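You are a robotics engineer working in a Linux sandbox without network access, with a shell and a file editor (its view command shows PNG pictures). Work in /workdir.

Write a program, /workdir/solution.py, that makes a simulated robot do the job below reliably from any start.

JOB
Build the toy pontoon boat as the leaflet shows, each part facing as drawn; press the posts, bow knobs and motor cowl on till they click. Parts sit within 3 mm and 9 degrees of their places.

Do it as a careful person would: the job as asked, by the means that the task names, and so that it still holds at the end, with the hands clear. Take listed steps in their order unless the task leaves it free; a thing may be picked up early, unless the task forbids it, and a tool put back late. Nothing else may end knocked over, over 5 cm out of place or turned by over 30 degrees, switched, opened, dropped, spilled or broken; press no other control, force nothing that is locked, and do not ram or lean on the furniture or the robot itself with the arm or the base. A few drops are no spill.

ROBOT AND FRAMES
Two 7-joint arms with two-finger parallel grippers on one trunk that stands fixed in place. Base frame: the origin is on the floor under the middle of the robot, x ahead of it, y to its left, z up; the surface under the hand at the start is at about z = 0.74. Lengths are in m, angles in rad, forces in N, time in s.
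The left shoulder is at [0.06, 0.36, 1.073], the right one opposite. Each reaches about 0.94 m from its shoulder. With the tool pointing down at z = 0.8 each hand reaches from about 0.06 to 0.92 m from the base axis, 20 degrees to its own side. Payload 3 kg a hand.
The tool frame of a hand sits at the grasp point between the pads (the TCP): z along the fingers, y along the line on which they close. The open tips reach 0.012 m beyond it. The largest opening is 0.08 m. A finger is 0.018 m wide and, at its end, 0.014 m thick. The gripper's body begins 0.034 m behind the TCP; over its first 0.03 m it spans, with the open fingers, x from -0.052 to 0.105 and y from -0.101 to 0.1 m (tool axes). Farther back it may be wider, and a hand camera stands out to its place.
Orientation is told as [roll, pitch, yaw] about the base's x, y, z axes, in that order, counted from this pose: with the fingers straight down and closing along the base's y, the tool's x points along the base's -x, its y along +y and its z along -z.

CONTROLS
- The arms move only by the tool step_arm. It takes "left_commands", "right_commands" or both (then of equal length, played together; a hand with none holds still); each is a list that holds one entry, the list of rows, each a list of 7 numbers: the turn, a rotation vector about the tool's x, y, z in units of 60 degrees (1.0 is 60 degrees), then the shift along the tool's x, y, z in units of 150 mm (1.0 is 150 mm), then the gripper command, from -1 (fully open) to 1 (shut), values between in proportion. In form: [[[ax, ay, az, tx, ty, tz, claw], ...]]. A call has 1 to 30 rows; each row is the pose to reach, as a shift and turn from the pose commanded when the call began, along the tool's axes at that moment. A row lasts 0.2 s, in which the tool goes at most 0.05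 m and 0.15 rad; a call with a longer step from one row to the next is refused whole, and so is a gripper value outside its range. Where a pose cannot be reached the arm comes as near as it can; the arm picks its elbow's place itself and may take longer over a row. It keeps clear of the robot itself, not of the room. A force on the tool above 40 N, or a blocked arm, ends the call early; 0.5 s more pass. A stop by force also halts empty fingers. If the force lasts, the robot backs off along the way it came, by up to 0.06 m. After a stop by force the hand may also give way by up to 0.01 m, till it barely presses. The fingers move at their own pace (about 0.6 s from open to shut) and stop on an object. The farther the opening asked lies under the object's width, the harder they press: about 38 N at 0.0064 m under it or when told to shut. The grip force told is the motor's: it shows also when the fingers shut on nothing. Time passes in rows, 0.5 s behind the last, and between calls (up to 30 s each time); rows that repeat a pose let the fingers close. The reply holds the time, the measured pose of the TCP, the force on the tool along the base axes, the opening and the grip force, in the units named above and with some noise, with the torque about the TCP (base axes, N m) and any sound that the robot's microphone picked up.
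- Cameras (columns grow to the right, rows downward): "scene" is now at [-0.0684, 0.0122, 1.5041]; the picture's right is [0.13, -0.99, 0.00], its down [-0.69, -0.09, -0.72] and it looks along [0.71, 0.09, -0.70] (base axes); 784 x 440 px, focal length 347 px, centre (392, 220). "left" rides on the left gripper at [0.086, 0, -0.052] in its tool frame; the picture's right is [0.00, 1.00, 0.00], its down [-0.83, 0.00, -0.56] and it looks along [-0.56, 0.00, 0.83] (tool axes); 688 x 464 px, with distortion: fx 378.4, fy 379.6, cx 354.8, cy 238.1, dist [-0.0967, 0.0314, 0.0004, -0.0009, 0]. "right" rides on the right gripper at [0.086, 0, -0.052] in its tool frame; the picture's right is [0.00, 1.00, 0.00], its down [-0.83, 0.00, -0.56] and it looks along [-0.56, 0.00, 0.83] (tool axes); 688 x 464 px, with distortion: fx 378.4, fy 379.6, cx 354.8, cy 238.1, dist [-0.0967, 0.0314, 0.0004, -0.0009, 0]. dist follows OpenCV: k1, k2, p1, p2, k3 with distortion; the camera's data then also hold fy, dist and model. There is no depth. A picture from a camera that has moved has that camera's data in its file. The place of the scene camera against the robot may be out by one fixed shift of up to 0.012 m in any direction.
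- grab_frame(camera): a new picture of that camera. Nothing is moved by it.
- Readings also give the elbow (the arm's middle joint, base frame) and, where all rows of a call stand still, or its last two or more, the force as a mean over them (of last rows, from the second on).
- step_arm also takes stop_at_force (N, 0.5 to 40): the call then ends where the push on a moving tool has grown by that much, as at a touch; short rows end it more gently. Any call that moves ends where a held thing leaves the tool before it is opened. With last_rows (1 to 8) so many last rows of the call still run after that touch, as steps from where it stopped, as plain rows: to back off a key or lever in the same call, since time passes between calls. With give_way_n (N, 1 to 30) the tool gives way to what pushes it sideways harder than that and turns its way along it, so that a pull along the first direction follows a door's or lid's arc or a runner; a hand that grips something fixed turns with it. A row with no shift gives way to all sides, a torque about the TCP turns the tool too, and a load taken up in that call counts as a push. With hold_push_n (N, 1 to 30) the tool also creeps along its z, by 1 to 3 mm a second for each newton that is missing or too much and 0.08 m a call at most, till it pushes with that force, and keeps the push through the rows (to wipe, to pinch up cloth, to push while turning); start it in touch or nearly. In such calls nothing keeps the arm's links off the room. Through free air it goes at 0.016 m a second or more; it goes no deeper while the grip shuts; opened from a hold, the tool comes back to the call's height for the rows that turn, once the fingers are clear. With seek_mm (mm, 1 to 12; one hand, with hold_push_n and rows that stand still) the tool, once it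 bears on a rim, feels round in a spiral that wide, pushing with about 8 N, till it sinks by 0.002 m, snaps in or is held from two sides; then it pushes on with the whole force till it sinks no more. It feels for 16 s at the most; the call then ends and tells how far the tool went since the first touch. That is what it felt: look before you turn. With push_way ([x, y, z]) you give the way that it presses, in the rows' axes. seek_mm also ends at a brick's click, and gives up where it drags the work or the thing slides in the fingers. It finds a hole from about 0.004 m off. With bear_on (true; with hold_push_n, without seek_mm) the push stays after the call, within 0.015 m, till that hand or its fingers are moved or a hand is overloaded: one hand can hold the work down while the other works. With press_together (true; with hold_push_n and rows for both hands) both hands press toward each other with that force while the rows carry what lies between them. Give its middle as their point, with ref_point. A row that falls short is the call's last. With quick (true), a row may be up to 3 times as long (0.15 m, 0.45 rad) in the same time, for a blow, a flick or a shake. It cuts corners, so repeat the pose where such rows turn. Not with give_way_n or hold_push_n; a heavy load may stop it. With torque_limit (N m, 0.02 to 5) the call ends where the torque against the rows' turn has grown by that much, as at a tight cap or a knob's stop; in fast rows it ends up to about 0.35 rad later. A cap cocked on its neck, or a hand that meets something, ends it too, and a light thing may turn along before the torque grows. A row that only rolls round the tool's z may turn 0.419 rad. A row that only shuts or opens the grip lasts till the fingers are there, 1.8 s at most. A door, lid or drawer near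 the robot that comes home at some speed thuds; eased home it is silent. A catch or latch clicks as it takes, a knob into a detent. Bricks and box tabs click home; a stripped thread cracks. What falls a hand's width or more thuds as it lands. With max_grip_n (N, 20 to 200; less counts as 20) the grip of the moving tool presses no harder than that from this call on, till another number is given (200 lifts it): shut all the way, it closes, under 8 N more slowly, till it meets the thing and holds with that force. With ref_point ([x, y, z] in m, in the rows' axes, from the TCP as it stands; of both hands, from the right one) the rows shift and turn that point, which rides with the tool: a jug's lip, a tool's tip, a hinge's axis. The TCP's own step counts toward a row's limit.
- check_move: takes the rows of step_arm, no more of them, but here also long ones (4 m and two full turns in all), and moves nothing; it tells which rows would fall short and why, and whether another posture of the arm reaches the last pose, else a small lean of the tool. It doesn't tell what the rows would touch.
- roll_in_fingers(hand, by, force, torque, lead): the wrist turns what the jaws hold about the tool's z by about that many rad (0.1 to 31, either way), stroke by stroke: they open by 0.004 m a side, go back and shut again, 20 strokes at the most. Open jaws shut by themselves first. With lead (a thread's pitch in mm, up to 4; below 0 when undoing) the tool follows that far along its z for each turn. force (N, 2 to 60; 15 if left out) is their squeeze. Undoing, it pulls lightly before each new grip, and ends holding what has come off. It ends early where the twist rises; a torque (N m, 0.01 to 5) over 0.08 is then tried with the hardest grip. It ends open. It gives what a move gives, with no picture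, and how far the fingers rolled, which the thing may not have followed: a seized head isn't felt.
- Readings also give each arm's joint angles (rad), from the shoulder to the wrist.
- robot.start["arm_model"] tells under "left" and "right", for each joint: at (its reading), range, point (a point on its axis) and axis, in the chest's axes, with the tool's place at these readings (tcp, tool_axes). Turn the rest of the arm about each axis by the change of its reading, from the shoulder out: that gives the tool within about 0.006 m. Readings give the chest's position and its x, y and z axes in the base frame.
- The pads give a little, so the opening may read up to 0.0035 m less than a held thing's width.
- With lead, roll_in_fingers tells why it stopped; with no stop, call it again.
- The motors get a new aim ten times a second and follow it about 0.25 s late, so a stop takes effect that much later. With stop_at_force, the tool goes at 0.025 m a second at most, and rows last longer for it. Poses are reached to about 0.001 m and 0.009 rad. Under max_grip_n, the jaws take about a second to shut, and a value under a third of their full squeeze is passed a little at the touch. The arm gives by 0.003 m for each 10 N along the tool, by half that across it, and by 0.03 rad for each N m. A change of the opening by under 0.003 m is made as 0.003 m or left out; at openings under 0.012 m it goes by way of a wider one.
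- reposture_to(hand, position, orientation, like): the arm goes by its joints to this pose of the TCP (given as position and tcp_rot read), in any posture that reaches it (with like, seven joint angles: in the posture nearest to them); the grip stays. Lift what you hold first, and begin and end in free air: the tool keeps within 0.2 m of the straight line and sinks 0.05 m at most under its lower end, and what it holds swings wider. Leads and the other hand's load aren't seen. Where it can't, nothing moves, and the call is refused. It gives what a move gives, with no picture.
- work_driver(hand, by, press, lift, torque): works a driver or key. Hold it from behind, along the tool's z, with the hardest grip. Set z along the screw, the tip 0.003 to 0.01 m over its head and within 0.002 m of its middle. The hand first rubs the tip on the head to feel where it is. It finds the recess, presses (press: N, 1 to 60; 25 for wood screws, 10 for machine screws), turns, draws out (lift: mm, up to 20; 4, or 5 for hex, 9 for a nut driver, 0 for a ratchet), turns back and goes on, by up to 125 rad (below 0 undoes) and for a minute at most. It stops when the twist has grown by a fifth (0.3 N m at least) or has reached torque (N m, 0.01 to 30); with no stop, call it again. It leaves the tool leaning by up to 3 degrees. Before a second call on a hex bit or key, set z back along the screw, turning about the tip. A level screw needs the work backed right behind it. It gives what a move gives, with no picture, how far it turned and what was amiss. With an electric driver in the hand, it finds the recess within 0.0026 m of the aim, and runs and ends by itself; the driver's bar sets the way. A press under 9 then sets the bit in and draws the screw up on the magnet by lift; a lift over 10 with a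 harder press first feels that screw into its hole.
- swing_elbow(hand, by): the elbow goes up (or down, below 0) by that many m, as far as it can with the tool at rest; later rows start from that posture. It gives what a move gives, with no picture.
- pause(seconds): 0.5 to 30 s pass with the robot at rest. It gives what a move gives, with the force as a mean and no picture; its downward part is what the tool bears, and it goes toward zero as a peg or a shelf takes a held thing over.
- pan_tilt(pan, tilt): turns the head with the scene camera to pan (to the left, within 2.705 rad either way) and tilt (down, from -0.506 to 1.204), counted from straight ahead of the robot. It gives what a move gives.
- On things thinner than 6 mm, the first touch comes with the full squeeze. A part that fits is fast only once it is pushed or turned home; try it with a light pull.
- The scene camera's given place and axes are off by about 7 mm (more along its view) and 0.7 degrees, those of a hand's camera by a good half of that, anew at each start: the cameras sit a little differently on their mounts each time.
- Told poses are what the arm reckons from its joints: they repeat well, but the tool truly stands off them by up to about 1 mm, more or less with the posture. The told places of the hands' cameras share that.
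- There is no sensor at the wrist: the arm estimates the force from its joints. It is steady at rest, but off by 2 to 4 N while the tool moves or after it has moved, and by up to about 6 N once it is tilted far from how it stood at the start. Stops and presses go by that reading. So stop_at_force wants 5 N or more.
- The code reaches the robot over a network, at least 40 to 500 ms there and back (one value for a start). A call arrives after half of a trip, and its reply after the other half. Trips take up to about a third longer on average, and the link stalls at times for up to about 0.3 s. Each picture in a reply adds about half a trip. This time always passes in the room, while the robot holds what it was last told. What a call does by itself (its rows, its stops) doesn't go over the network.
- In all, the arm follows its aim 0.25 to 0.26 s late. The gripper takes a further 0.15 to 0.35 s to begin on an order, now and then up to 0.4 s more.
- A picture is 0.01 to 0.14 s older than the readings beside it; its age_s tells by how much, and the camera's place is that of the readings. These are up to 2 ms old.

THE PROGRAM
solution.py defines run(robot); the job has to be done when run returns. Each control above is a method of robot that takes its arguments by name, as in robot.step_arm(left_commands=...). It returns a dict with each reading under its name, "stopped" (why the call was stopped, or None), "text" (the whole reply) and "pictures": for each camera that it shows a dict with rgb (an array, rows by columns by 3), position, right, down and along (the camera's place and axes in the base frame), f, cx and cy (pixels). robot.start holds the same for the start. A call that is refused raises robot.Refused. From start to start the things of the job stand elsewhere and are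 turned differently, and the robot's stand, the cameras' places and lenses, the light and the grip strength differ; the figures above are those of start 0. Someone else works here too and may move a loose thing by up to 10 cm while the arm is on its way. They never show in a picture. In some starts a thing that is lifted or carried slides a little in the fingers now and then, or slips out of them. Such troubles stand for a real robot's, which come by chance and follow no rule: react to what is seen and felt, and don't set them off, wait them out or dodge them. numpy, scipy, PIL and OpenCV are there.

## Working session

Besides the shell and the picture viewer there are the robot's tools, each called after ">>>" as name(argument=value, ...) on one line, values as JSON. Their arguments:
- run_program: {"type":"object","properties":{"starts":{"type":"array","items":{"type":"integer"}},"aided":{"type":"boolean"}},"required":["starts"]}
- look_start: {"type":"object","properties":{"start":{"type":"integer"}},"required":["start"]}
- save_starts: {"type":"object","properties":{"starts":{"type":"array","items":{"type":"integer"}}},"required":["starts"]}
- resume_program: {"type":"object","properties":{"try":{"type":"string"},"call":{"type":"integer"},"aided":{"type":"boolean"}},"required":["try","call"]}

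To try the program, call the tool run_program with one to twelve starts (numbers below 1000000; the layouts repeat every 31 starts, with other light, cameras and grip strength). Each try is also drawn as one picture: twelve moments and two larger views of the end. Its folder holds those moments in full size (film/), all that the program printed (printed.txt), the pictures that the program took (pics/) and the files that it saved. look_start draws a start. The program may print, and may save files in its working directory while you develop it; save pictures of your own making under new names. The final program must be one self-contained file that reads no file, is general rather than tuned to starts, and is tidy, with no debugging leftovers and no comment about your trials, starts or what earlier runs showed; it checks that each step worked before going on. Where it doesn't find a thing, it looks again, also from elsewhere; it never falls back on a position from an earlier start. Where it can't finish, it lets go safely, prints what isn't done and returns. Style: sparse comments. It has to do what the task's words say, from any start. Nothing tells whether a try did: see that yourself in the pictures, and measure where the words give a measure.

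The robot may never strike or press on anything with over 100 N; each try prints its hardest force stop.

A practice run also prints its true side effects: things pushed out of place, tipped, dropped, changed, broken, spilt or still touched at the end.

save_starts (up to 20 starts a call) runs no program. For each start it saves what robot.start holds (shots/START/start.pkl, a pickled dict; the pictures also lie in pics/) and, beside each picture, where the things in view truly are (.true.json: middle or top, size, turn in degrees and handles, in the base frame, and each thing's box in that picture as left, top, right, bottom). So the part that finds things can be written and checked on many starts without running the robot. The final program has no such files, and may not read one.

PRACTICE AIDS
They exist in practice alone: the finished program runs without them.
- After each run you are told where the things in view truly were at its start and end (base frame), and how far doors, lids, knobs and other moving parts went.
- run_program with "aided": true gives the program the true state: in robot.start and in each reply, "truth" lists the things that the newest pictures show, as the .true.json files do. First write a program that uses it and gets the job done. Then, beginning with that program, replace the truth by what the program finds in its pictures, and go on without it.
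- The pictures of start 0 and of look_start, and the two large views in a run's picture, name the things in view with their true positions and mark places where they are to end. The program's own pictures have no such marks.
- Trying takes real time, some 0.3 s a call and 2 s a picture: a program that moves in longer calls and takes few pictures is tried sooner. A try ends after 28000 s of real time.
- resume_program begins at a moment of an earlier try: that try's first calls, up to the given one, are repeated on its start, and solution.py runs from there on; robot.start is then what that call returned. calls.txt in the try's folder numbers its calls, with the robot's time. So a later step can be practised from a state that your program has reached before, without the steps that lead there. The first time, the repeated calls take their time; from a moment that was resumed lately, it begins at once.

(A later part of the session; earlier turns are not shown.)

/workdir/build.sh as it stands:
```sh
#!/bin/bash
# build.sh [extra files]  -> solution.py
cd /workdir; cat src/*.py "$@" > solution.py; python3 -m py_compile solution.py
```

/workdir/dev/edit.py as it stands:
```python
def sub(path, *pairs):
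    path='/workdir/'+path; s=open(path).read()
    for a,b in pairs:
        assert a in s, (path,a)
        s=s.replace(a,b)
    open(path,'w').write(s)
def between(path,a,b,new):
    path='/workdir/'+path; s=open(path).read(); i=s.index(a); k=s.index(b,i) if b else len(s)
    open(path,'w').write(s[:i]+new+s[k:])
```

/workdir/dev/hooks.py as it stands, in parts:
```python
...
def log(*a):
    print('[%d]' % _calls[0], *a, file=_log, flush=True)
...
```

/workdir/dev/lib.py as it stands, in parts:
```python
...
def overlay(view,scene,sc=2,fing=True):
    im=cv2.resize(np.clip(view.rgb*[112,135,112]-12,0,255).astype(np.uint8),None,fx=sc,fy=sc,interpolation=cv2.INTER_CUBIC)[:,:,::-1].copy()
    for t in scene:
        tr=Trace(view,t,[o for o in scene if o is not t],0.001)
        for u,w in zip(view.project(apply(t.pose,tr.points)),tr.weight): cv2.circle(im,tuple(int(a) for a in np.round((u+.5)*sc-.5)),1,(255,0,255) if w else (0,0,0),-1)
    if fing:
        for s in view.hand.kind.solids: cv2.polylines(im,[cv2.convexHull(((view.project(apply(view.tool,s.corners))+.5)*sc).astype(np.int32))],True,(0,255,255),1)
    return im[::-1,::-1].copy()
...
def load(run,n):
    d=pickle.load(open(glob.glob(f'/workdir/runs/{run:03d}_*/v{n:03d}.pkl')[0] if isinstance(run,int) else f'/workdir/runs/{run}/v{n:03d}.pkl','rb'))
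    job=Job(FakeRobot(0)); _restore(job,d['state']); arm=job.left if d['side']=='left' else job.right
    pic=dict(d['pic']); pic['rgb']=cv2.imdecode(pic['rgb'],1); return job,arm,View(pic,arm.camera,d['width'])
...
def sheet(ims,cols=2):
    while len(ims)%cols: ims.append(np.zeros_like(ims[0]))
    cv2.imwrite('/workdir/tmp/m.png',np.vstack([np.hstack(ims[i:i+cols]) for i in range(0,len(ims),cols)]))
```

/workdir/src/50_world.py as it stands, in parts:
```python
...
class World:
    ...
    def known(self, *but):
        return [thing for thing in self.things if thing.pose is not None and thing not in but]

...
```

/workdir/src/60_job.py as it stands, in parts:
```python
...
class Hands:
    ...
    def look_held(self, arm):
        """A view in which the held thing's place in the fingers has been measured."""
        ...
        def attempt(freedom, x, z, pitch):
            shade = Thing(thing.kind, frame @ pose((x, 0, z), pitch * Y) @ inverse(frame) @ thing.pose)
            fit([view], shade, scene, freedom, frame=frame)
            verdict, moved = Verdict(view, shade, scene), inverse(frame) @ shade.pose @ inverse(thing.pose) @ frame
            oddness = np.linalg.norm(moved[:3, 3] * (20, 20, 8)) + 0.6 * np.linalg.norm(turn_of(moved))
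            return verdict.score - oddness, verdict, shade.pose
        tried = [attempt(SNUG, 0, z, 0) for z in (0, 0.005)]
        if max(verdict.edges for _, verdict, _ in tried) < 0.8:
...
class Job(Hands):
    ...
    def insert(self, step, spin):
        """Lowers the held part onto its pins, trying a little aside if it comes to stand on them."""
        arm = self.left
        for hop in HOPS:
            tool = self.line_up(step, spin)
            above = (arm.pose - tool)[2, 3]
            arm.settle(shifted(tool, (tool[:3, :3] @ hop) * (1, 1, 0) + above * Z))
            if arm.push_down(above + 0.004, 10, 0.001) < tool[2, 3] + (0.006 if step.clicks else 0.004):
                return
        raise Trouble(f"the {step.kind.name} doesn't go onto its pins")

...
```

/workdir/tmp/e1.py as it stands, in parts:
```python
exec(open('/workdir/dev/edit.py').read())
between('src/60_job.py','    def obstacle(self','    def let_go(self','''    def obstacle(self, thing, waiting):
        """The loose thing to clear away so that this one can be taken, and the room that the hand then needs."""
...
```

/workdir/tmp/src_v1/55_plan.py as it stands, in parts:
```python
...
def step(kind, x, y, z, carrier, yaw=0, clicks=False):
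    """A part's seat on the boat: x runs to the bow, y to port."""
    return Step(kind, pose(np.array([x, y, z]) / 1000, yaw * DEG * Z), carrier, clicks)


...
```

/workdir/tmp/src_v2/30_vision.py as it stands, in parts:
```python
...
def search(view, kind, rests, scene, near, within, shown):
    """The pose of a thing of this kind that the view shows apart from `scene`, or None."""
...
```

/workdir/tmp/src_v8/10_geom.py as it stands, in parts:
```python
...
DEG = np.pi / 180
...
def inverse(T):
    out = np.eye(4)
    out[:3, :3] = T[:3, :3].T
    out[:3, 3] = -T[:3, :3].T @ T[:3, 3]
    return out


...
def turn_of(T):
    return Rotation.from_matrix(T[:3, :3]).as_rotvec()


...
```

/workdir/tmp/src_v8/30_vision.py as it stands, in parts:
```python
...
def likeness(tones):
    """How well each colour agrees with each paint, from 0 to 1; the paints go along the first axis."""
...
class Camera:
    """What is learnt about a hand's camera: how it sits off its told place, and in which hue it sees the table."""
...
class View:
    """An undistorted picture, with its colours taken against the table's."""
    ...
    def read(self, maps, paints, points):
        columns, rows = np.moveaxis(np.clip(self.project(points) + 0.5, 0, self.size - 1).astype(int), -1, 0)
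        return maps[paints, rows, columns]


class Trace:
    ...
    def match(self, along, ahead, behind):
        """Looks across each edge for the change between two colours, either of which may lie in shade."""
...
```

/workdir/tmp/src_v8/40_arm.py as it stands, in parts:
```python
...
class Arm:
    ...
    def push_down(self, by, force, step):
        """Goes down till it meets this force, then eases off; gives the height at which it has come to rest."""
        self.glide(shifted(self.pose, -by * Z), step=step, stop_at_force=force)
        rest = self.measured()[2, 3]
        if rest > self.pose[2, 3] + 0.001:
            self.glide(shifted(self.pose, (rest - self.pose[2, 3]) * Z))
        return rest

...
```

View /workdir/tmp/m.png

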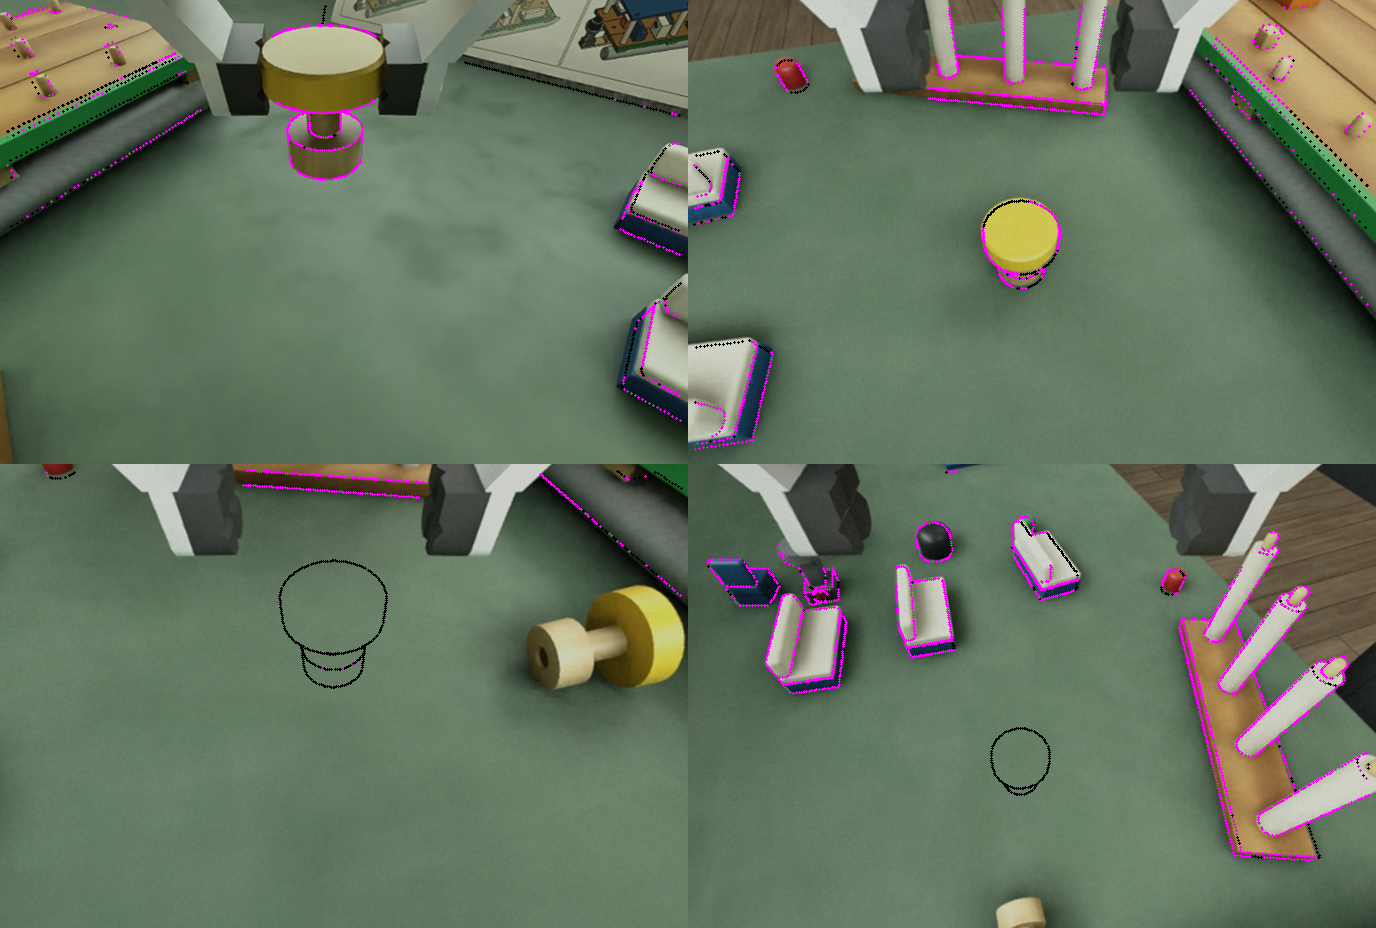

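```bash
cd /workdir && grep -n "" runs/030_start43/log.txt | sed -n '/view 120 /,/view 134 /p' | cut -c1-150; timeout 200 python3 - <<'EOF'
exec(open('dev/lib.py').read())
ims=[]
for n in (122,123,124,125):
    job,arm,v=load('030_start43',n); ims.append(overlay(v,job.world.known(),3,False)[:600,600:1500])
sheet(ims)
EOF
```

```text
363:[591] view 120 left [536.6 256.3 864.4] q [-0.12  0.21  0.33  2.44 -0.14  0.5  -2.82] w 38.0 cpu 165
364:[591]    seat [536.13 255.64 751.86] -0.26 local [ 0.18 -0.46] sh0.19 c0.90 p0.75 e0.83 f0.86
365:[591]    check True [-0.13  0.03  0.32] [-0.25  0.45  0.26] sh1.00 c0.93 p0.93 e0.92 f0.34
366:[591] STEP 11 green bow knob
367:[591] pick green bow knob left at [ 649. -183.  740.] yaw 7 cost 0.58 lean 10 open 31 grip [ 0.    0.   17.38] to [812. 196. 787.] 30  
368:[594] view 121 left [ 646.4 -182.8  846.3] q [ 0.74  1.    0.02  1.13 -0.04  0.83  0.09] w 31.0 cpu 167
369:[599] view 122 left [ 649.6 -183.2  792. ] q [ 0.74  1.12  0.02  1.07 -0.04  0.78  0.1 ] w 31.0 cpu 167
370:[603]    took off by [-0.26 -0.    0.17] z 740.5
371:[604]    picked True w 13.7 [-2.4 -2.6 -0.5]
372:[606] view 123 left [810.6 197.  842.6] q [ 0.27  0.88 -0.08  1.38  0.1   0.7  -0.11] w 13.7 cpu 167
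373:[606]    in hand moved [-11.77  -0.05   8.97] [-0.1   4.28  0.02] sh0.90 c0.94 p0.94 e0.84 f0.81
374:[606]    seat [811.24 197.22 787.3 ] -0.31 local [-0.04  0.59] sh0.23 c0.74 p0.39 e0.81 f0.95
375:[608] view 124 left [798.1 200.7 848.8] q [ 0.27  0.81 -0.07  1.52  0.11  0.57 -0.13] w 13.7 cpu 168
376:[608]    in hand moved [ 0.04  0.29 -0.01] [ 0.01  0.06 -0.  ] sh0.89 c0.94 p0.94 e0.83 f0.78
377:[608]    seat [811.02 197.42 787.44] -0.33 local [-0.03  0.71] sh0.27 c0.68 p0.47 e0.77 f0.66
378:[610] view 125 left [801.4 200.5 835.7] q [ 0.26  0.84 -0.06  1.5   0.12  0.54 -0.14] w 13.7 cpu 169
379:[610]    in hand moved [-0.05 -0.11  0.04] [ 0.02  0.04 -0.  ] sh0.90 c0.92 p0.92 e0.81 f0.92
380:[610]    seat [811.18 197.6  787.33] -0.26 local [-0.35  0.65] sh0.24 c0.75 p0.57 e0.59 f0.52
381:[613]     step_arm stopped in row 10 (left hand): the force on the tool changed by as muc []
382:[613]    push 10 N to 23.7 False
383:[615] view 126 left [798.2 200.7 850.2] q [ 0.27  0.81 -0.07  1.52  0.11  0.56 -0.12] w 13.7 cpu 169
384:[615]    in hand moved [ 0.06  0.08 -0.07] [ 0.01  0.05 -0.  ] sh0.89 c0.94 p0.94 e0.83 f0.69
385:[615]    seat [811.45 197.25 786.97] -0.63 local [-0.12  0.53] sh0.26 c0.70 p0.42 e0.84 f0.74
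386:[617] view 127 left [801.1 200.7 835.7] q [ 0.25  0.84 -0.05  1.51  0.12  0.54 -0.14] w 13.7 cpu 170
387:[617]    in hand moved [ 0.02  0.04 -0.04] [ 0.01  0.05 -0.  ] sh0.89 c0.93 p0.93 e0.79 f0.91
388:[617]    seat [811.42 197.4  787.11] -0.35 local [-0.4   0.37] sh0.24 c0.76 p0.59 e0.64 f0.52
389:[621]     step_arm stopped in row 8 (left hand): the force on the tool changed by as much []
390:[621]    push 10 N to 25.0 False
391:[623] view 128 left [799.1 200.5 848.7] q [ 0.26  0.81 -0.06  1.52  0.1   0.56 -0.12] w 13.7 cpu 171
392:[623]    in hand moved [ 0.01 -0.09  0.  ] [ 0.01  0.04 -0.  ] sh0.89 c0.94 p0.94 e0.83 f0.73
393:[623]    seat [810.72 197.49 787.14] -0.90 local [0.   0.76] sh0.26 c0.70 p0.45 e0.78 f0.63
394:[625] view 129 left [798.  201.  823.3] q [ 0.26  0.85 -0.05  1.51  0.11  0.53 -0.14] w 13.7 cpu 172
395:[625]    in hand moved [-0.07  0.05  0.  ] [ 0.02  0.05 -0.  ] sh0.89 c0.85 p0.85 e0.83 f0.76
396:[625]    seat [807.4  198.03 787.69] -0.97 local [-0.02  0.72] sh0.22 c0.75 p0.60 e0.76 f0.83
397:[627] view 130 left [794.7 200.8 824.5] q [ 0.26  0.84 -0.05  1.54  0.1   0.51 -0.13] w 13.7 cpu 172
398:[627]    in hand moved [-0.01  0.01 -0.01] [ 0.02  0.05 -0.  ] sh0.89 c0.86 p0.87 e0.83 f0.75
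399:[627]    seat [807.72 197.87 787.03] -0.99 local [0.2  0.34] sh0.22 c0.73 p0.40 e0.57 f0.63
400:[629]     step_arm stopped in row 14 (left hand): the force on the tool changed by as muc []
401:[629]    push 10 N to 9.2 False
402:[631] view 131 left [794.9 201.4 848.7] q [ 0.26  0.8  -0.06  1.55  0.1   0.54 -0.13] w 13.7 cpu 173
403:[631]    in hand moved [ 0.06 -0.01 -0.03] [ 0.02  0.05 -0.  ] sh0.89 c0.94 p0.95 e0.82 f0.89
404:[631]    seat [805.47 197.55 786.93] -1.67 local [-0.26  0.44] sh0.26 c0.71 p0.47 e0.78 f0.77
405:[633] view 132 left [792.1 201.7 822.8] q [ 0.25  0.84 -0.04  1.54  0.1   0.51 -0.14] w 13.7 cpu 174
406:[633]    in hand moved [-0.   -0.04 -0.01] [ 0.01  0.03 -0.  ] sh0.89 c0.83 p0.84 e0.85 f0.64
407:[633]    seat [801.05 198.07 787.59] -2.36 local [-0.08  0.62] sh0.22 c0.75 p0.59 e0.74 f0.67
408:[635] view 133 left [788.8 201.6 823.6] q [ 0.25  0.83 -0.04  1.57  0.1   0.49 -0.16] w 13.7 cpu 175
409:[635]    in hand moved [-0.02  0.02 -0.04] [ 0.02  0.04 -0.  ] sh0.89 c0.83 p0.83 e0.84 f0.69
410:[635] TROUBLE the boat is not in sight
411:[638]     step_arm stopped in row 14 (left hand): the force on the tool changed by as muc []
412:[638]    push 7 N to -52.4 False
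413:[641] STEP 11 green bow knob
414:[641] HUNT hull
415:[644] view 134 left [ 681.4  260.8 1027.2] q [ 0.09  0.29  0.08  1.81 -0.02  1.05 -1.74] w 79.6 cpu 176
```

View /workdir/tmp/m.png

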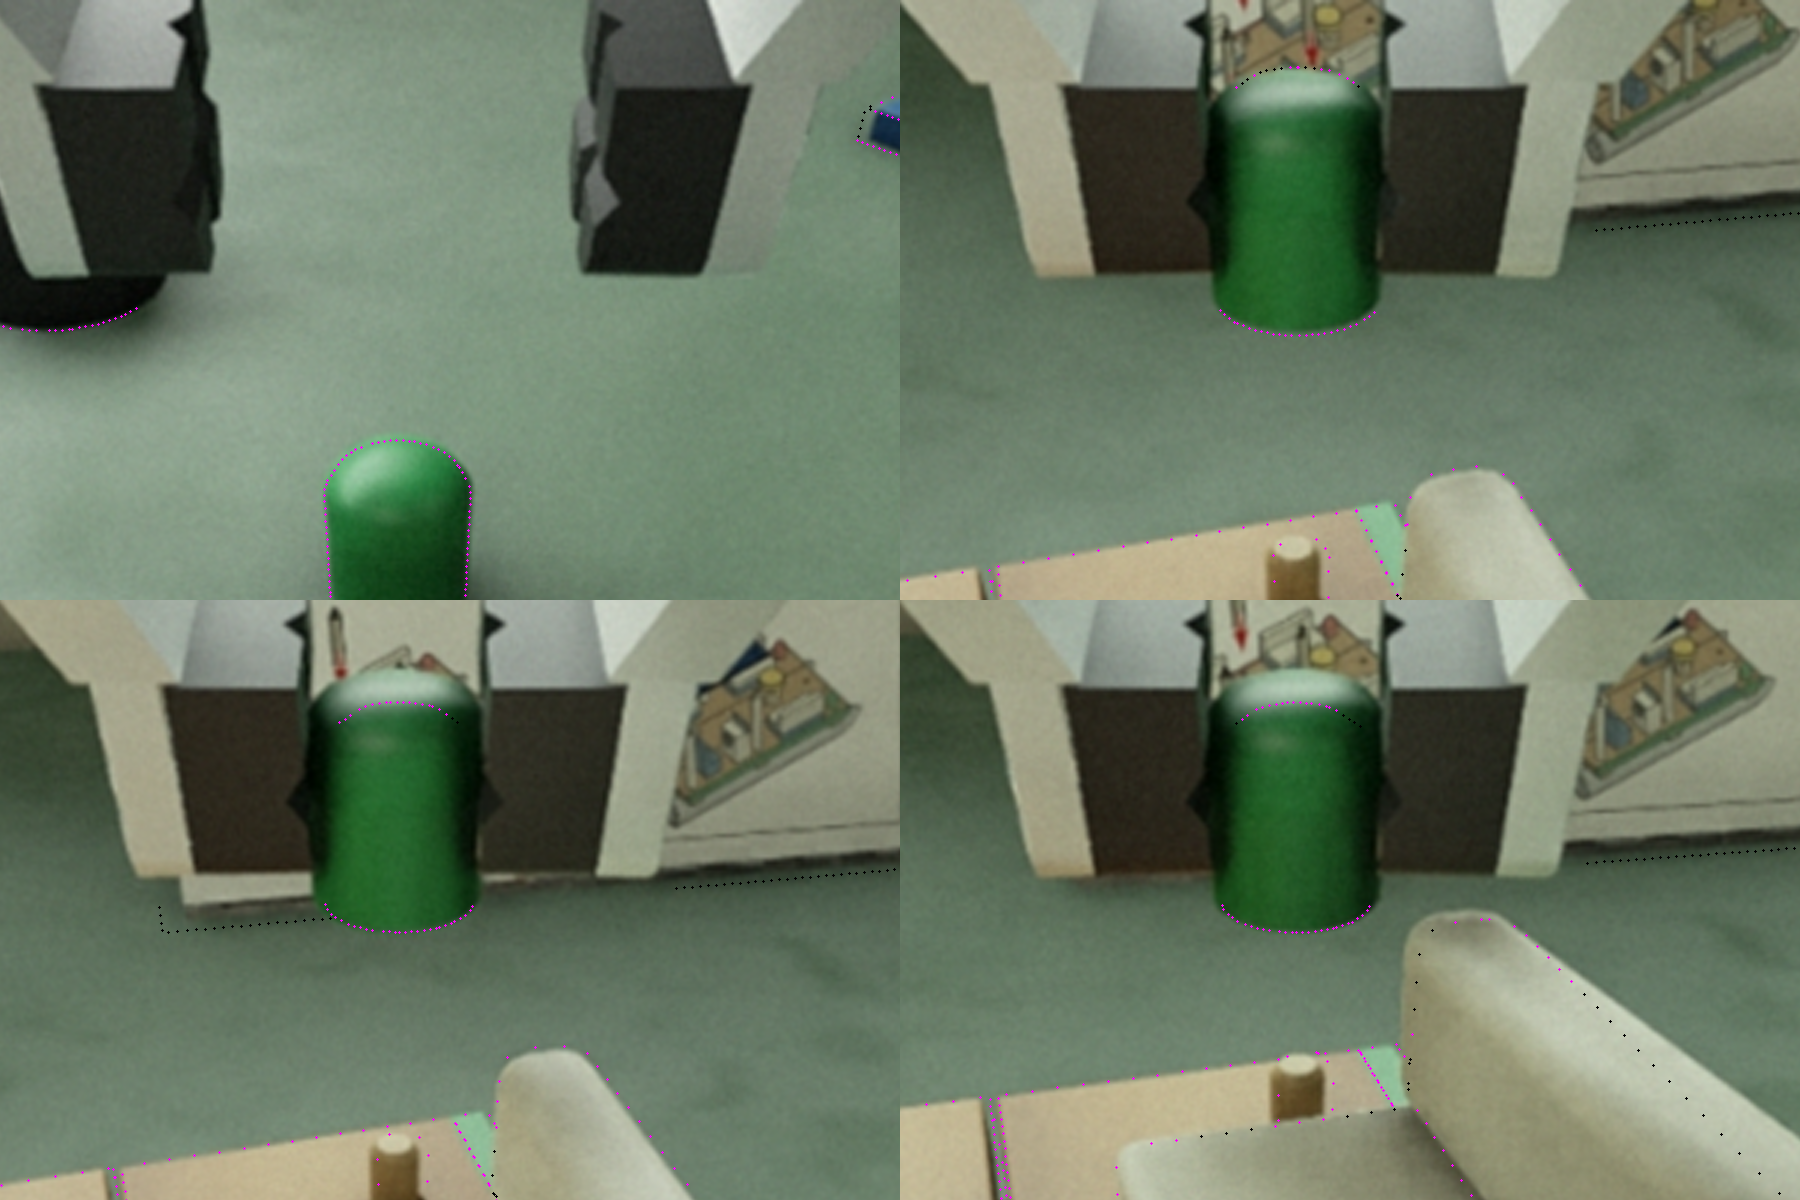

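```bash
cd /workdir && python3 - <<'EOF'
import glob,re
import numpy as np
rows=[];n=0
for f in sorted(glob.glob('runs/0[1-3]*/log.txt')):
    cur=None;view=None; lean=''
    L=open(f).read().split('\n')
    for i,l in enumerate(L):
        m=re.match(r'\[\d+\] pick (.*?) (left|right) at.*lean (\d+)',l)
        if m: cur=m.group(1); lean=m.group(3)
        m=re.match(r'\[\d+\] view (\d+)',l)
        if m: view=m.group(1)
        m=re.search(r'in hand moved \[(.*?)\] \[(.*?)\] (.*)',l)
        if m:
            n+=1
            d=np.array(m.group(1).split(),float); r=np.array(m.group(2).split(),float)
            if abs(d[0])>1.2 or abs(d[2])>2.5 or np.abs(r).max()>2.5:
                push=next((re.search('to (\S+)',x).group(1) for x in L[i:i+12] if ' push ' in x),'')
                print(f[5:16],view,cur,'lean',lean,d.round(1),r.round(0),m.group(3),'push',push)
print(n)
EOF
```

```text
013_start0/ 32 green edged plank lean 10 [ 0.1  0.3 -0.2] [ 3. -1.  1.] c0.76 p0.72 e0.95 f1.00 sh0.51 push 
013_start0/ 37 outboard lean 0 [ 1.8  0.2 -1.3] [ 0. -1. -1.] c0.80 p0.71 e0.73 f0.95 sh0.96 push 
013_start0/ 48 toy table lean 0 [-1.2  0.3  0.2] [ 0. -0.  0.] c0.71 p0.67 e0.81 f0.96 sh0.97 push 
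014_start0/ 47 outboard lean 0 [-1.3  0.4 -0. ] [-0.  0. -1.] sh0.95 c0.98 p0.95 e0.79 f0.71 push 
014_start0/ 67 bench lean 0 [ 2.   0.7 -0. ] [-1. -1. -1.] sh0.75 c0.86 p0.82 e0.96 f0.73 push 
014_start0/ 69 bench lean 0 [ 2.4 -0.4  4.4] [ 1. -3.  1.] sh0.75 c0.89 p0.75 e0.98 f0.80 push 
014_start0/ 102 helm console lean 0 [ 2.   0.2 -0. ] [ 0. -1. -0.] sh1.00 c0.49 p0.40 e0.91 f0.97 push 
014_start0/ 119 green bow knob lean 0 [-0.6  0.2  2. ] [-0.  6. -0.] sh0.84 c1.00 p1.00 e0.92 f1.00 push 
014_start0/ 137 motor cowl lean 0 [ 1.9  0.  -0. ] [ 0.  0. -0.] sh0.96 c0.76 p0.76 e0.59 f0.92 push 
014_start0/ 175 canopy lean 0 [-0.3  0.1  3.6] [-0.  0.  0.] sh0.78 c0.66 p0.27 e0.93 f0.97 push 
015_start1/ 67 bench lean 40 [-1.6 -0.1  1.5] [-0. -0.  0.] sh0.79 c0.91 p0.86 e0.90 f0.93 push 
015_start3/ 66 bench lean 0 [0.2 0.3 3.6] [ 0.  0. -0.] sh0.75 c0.95 p0.81 e0.97 f0.85 push -0.7
015_start3/ 76 bench lean 20 [ 3.7  0.1 -1.4] [ 0. 12. -0.] sh1.00 c0.91 p0.86 e0.94 f0.99 push 
015_start3/ 84 bench lean 0 [-0.1  0.2  4.4] [0. 0. 0.] sh0.77 c0.96 p0.84 e0.97 f0.85 push -0.7
016_start7/ 39 green edged plank lean 0 [-0.  -0.2  2.7] [0. 0. 0.] sh0.50 c0.77 p0.71 e0.96 f0.97 push 10.2
019_start11 76 bench lean 20 [-4.7 -2.5  3.9] [ 0. -4.  0.] sh0.76 c0.70 p0.54 e0.87 f0.63 push 
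019_start11 92 helm console lean 0 [-1.2 -0.2  0.5] [0. 1. 1.] sh0.59 c0.77 p0.63 e0.63 f0.46 push -0.9
019_start36 156 canopy lean 0 [ 0.6 -0.1  2.9] [0. 1. 0.] sh0.80 c0.91 p0.85 e0.92 f0.99 push -1.4
019_start37 16 canopy lean 0 [ 1.3  0.  -0. ] [-0. -0. -0.] sh0.72 c0.95 p0.89 e0.92 f0.97 push 
019_start8/ 16 canopy lean 10 [ 1.7 -0.1 -0.6] [-0. -0. -0.] sh0.75 c0.85 p0.80 e0.93 f0.70 push 
019_start8/ 62 bench lean 0 [ 0.  -0.   3.5] [-0. -0.  0.] sh0.75 c0.89 p0.88 e0.96 f0.88 push 0.4
019_start8/ 127 post lean 0 [ 0.1 -0.   2.9] [-0.  0. -0.] sh0.61 c0.88 p0.88 e0.80 f0.57 push -1.4
019_start8/ 142 canopy lean 0 [ 0.3 -0.1  6.8] [-0.  0. -0.] sh0.79 c0.97 p0.91 e0.92 f0.95 push -0.2
023_start33 25 bench lean 30 [ 1.7  0.4 -1.2] [-0. -0.  0.] sh0.93 c0.92 p0.81 e0.95 f1.00 push 
024_start32 98 helm console lean 30 [-2.9  0.6  2.6] [ 1.  0. -3.] sh0.91 c0.64 p0.54 e0.82 f0.87 push 
024_start35 104 helm console lean 10 [ 1.4 -0.3 -1.5] [ 0.  0. -0.] sh0.94 c0.62 p0.35 e0.81 f0.72 push 0.4
024_start40 39 green edged plank lean 0 [-0.1  0.   2.5] [ 0.  0. -0.] sh0.55 c0.90 p0.58 e0.98 f0.92 push -3.7
024_start40 97 outboard lean 0 [0.1 0.4 2.3] [-0. -0.  5.] sh0.95 c0.93 p0.73 e0.82 f0.93 push 
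028_start12 97 helm console lean 0 [ 4.7  0.2 -9. ] [ -0. -21.  -0.] sh0.41 c0.45 p0.47 e0.93 f0.12 push -55.3
028_start13 66 bench lean 20 [ 0.6 -1.1 -2. ] [  0. -10.   0.] sh0.72 c0.73 p0.72 e0.88 f0.85 push 
028_start13 69 bench lean 0 [ 0.1 -0.   3.7] [-0. -0. -0.] sh0.75 c0.95 p0.81 e0.97 f0.92 push 1.6
028_start13 79 helm console lean 30 [ 1.7 -0.2  3.7] [ 0. -3.  0.] sh0.94 c0.68 p0.19 e0.72 f0.33 push 
028_start14 17 canopy lean 0 [0.2 0.1 5.8] [ 0.  1. -0.] sh0.80 c0.85 p0.81 e0.93 f0.94 push 
028_start14 49 cooler lean 20 [ 0.1 -0.1 -0.4] [  4.   0. -12.] sh0.80 c0.97 p0.97 e0.92 f1.00 push 
029_start14 11 outboard lean 0 [ 1.   0.2 -0.2] [ -0.   0. -12.] sh0.98 c0.91 p0.86 e0.88 f0.84 push 
030_start17 51 toy table lean 0 [ 0.5 -0.   3.3] [-0. -0.  0.] sh0.98 c0.63 p0.55 e0.95 f0.52 push -0.5
030_start43 62 toy table lean 30 [ 1.6 -0.  -0.8] [-0. -2.  0.] sh0.87 c0.84 p0.84 e0.77 f0.50 push 
030_start43 123 green bow knob lean 10 [-11.8  -0.    9. ] [-0.  4.  0.] sh0.90 c0.94 p0.94 e0.84 f0.81 push 23.7
030_start45 83 helm console lean 40 [-1.3 -0.2  1.3] [-0.  0. -0.] sh0.90 c0.90 p0.75 e0.89 f1.00 push 
1503<stdin>:17: SyntaxWarning: invalid escape sequence '\S'
```

```bash
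cd /workdir && python3 - <<'EOF'
import sys; sys.path.insert(0,'dev')
from edit import *
sub('src/60_job.py',
("""            oddness = np.linalg.norm(moved[:3, 3] * (20, 20, 8)) + 0.6 * np.linalg.norm(turn_of(moved))
""","""            oddness = np.linalg.norm(moved[:3, 3] * (20, 20, 8)) + 0.6 * np.linalg.norm(turn_of(moved))
            oddness += (np.linalg.norm(moved[:2, 3]) / 0.01) ** 2
"""),
("""            if arm.push_down(above + 0.004, 10, 0.001) < tool[2, 3] + (0.006 if step.clicks else 0.004):
                return
""","""            short = arm.push_down(above + 0.004, 10, 0.001) - tool[2, 3]
            if short < (0.006 if step.clicks else 0.004):
                return
            if short > step.entry + 0.008:
                break
"""))
EOF
cat > dev/t_held.py <<'EOF'
# t_held.py RUN:VIEW ... replays look_held
exec(open('/workdir/dev/lib.py').read())
for a in sys.argv[1:]:
    run,n=a.split(':'); job,arm,v=load(run,int(n)); arm.view=lambda:v; arm.held.pose=v.tool@inverse(arm.grip.pose); g=arm.grip.pose
    try: job.look_held(arm); d=inverse(arm.grip.pose)@g; print(a,arm.held.kind.name,(d[:3,3]*1e3).round(1),(turn_of(d)/DEG).round(0))
    except Trouble as e: print(a,'TROUBLE',e)
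EOF
timeout 500 python3 dev/t_held.py 030_start43:123 028_start12:97 028_start13:66 028_start13:79 028_start14:49 028_start14:17 024_start32:98 019_start11:76 019_start8:142 029_start14:11
cat > dev/t_cams.py <<'EOF'
exec(open('/workdir/dev/lib.py').read())
for s in sorted(int(x) for x in __import__('os').listdir('/workdir/shots') if x.isdigit()):
    if s<31: continue
    st=pickle.load(open(f'/workdir/shots/{s}/start.pkl','rb')); out=[]
    for side in ('left','right'):
        im=st['pictures'][side]['rgb'].astype(np.float32); v=View(st['pictures'][side],Camera(),0.08)
        g=im.mean(2); tab=likeness(v.tones)[0]>0.8
        noise=np.median(np.abs(g-cv2.GaussianBlur(g,(0,0),1.5))[tab])*1.48
        gx=cv2.Sobel(g,cv2.CV_32F,1,0,ksize=3); gb=cv2.Sobel(cv2.GaussianBlur(g,(0,0),2),cv2.CV_32F,1,0,ksize=3); m=np.abs(gb)>np.percentile(np.abs(gb),99.5)
        out.append('%s lvl %3.0f hue %5.2f %5.2f noise %.1f sharp %.2f sat %.2f'%(side[0],np.median(g[tab]),*v.camera.hues[0],noise,np.abs(gx[m]).mean()/np.abs(gb[m]).mean(),(im.max(2)>252).mean()))
    print(s,s%31,' | '.join(out))
EOF
timeout 300 python3 dev/t_cams.py
```

```text
030_start43:123 green bow knob [ 0.2  0.2 -0.6] [-0. -0.  0.]
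028_start12:97 helm console [0. 0. 0.] [0. 0. 0.]
028_start13:66 bench [ 0.6 -1.1 -2. ] [  0. -10.   0.]
028_start13:79 helm console [ 1.7 -0.2  3.7] [-0. -3.  0.]
028_start14:49 cooler [ 0.1 -0.1 -0.4] [  4.   0. -12.]
028_start14:17 canopy [0.2 0.1 5.8] [ 0.  1. -0.]
024_start32:98 helm console [-1.3  0.7  1. ] [ 1.  0. -2.]
019_start11:76 bench [-0.1 -0.3  0.9] [-0. -1. -1.]
019_start8:142 canopy [ 0.3 -0.1  6.8] [-0.  0. -0.]
029_start14:11 outboard [ 1.   0.2 -0.2] [ -0.   0. -12.]
31 0 l lvl 141 hue -0.13 -0.11 noise 1.2 sharp 1.69 sat 0.00 | r lvl 126 hue -0.15 -0.09 noise 1.0 sharp 1.73 sat 0.00
32 1 l lvl  96 hue -0.14 -0.24 noise 1.2 sharp 1.85 sat 0.00 | r lvl  98 hue -0.18 -0.22 noise 2.0 sharp 1.80 sat 0.01
33 2 l lvl 119 hue -0.22 -0.13 noise 1.5 sharp 1.82 sat 0.00 | r lvl 103 hue -0.17 -0.22 noise 0.7 sharp 2.09 sat 0.00
34 3 l lvl 145 hue -0.09 -0.16 noise 0.9 sharp 1.63 sat 0.02 | r lvl 139 hue -0.06 -0.20 noise 0.9 sharp 2.15 sat 0.02
35 4 l lvl 112 hue -0.18 -0.18 noise 0.8 sharp 1.65 sat 0.00 | r lvl 117 hue -0.14 -0.19 noise 1.0 sharp 2.03 sat 0.00
40 9 l lvl  88 hue -0.13 -0.21 noise 1.1 sharp 1.58 sat 0.00 | r lvl  86 hue -0.15 -0.24 noise 2.2 sharp 1.88 sat 0.00
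62 0 l lvl  99 hue -0.19 -0.21 noise 2.0 sharp 1.99 sat 0.01 | r lvl 115 hue -0.18 -0.17 noise 1.1 sharp 1.84 sat 0.01
63 1 l lvl 117 hue -0.16 -0.17 noise 1.1 sharp 1.80 sat 0.02 | r lvl 115 hue -0.14 -0.19 noise 1.4 sharp 1.62 sat 0.01
64 2 l lvl 126 hue -0.20 -0.18 noise 1.5 sharp 1.82 sat 0.03 | r lvl  99 hue -0.15 -0.17 noise 1.6 sharp 1.83 sat 0.00
65 3 l lvl 107 hue -0.14 -0.21 noise 1.3 sharp 1.90 sat 0.00 | r lvl 102 hue -0.21 -0.17 noise 2.3 sharp 1.87 sat 0.00
66 4 l lvl 105 hue -0.20 -0.11 noise 1.3 sharp 1.72 sat 0.00 | r lvl  91 hue -0.22 -0.09 noise 1.3 sharp 2.02 sat 0.00
67 5 l lvl 117 hue -0.21 -0.18 noise 2.4 sharp 1.85 sat 0.02 | r lvl 117 hue -0.19 -0.16 noise 1.4 sharp 1.80 sat 0.01
68 6 l lvl 125 hue -0.19 -0.14 noise 1.4 sharp 1.88 sat 0.00 | r lvl 119 hue -0.13 -0.16 noise 1.2 sharp 1.94 sat 0.00
69 7 l lvl 145 hue -0.15 -0.12 noise 0.9 sharp 1.63 sat 0.00 | r lvl 137 hue -0.14 -0.12 noise 1.4 sharp 1.87 sat 0.00
70 8 l lvl 103 hue -0.17 -0.20 noise 1.6 sharp 1.72 sat 0.00 | r lvl  95 hue -0.21 -0.18 noise 1.7 sharp 1.79 sat 0.00
71 9 l lvl 150 hue -0.13 -0.07 noise 1.9 sharp 1.60 sat 0.00 | r lvl 148 hue -0.14 -0.10 noise 0.8 sharp 1.78 sat 0.03
72 10 l lvl 108 hue -0.14 -0.18 noise 1.7 sharp 1.96 sat 0.00 | r lvl 108 hue -0.14 -0.17 noise 1.1 sharp 1.94 sat 0.00
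73 11 l lvl  93 hue -0.17 -0.19 noise 1.4 sharp 1.98 sat 0.01 | r lvl  89 hue -0.15 -0.19 noise 1.3 sharp 1.70 sat 0.01
74 12 l lvl 106 hue -0.16 -0.17 noise 1.3 sharp 1.88 sat 0.02 | r lvl 106 hue -0.29 -0.10 noise 0.9 sharp 1.83 sat 0.00
75 13 l lvl 145 hue -0.14 -0.08 noise 1.0 sharp 2.07 sat 0.00 | r lvl 136 hue -0.18 -0.08 noise 0.9 sharp 1.81 sat 0.00
76 14 l lvl 111 hue -0.13 -0.12 noise 1.4 sharp 1.86 sat 0.00 | r lvl 133 hue -0.14 -0.11 noise 1.2 sharp 1.97 sat 0.02
77 15 l lvl 113 hue -0.15 -0.19 noise 0.7 sharp 1.72 sat 0.00 | r lvl 116 hue -0.14 -0.18 noise 1.4 sharp 1.68 sat 0.00
78 16 l lvl 138 hue -0.18 -0.10 noise 1.5 sharp 1.77 sat 0.00 | r lvl 141 hue -0.22 -0.08 noise 2.2 sharp 1.91 sat 0.01
79 17 l lvl 108 hue -0.18 -0.12 noise 1.8 sharp 1.78 sat 0.00 | r lvl 113 hue -0.15 -0.15 noise 1.5 sharp 2.09 sat 0.00
80 18 l lvl 125 hue -0.20 -0.14 noise 0.9 sharp 1.73 sat 0.00 | r lvl 111 hue -0.18 -0.13 noise 0.6 sharp 1.65 sat 0.00
81 19 l lvl 114 hue -0.18 -0.14 noise 0.8 sharp 1.83 sat 0.00 | r lvl 105 hue -0.18 -0.14 noise 0.9 sharp 1.92 sat 0.00
```

```bash
cd /workdir && ./build.sh dev/hooks.py
```

```text
(no output)
```

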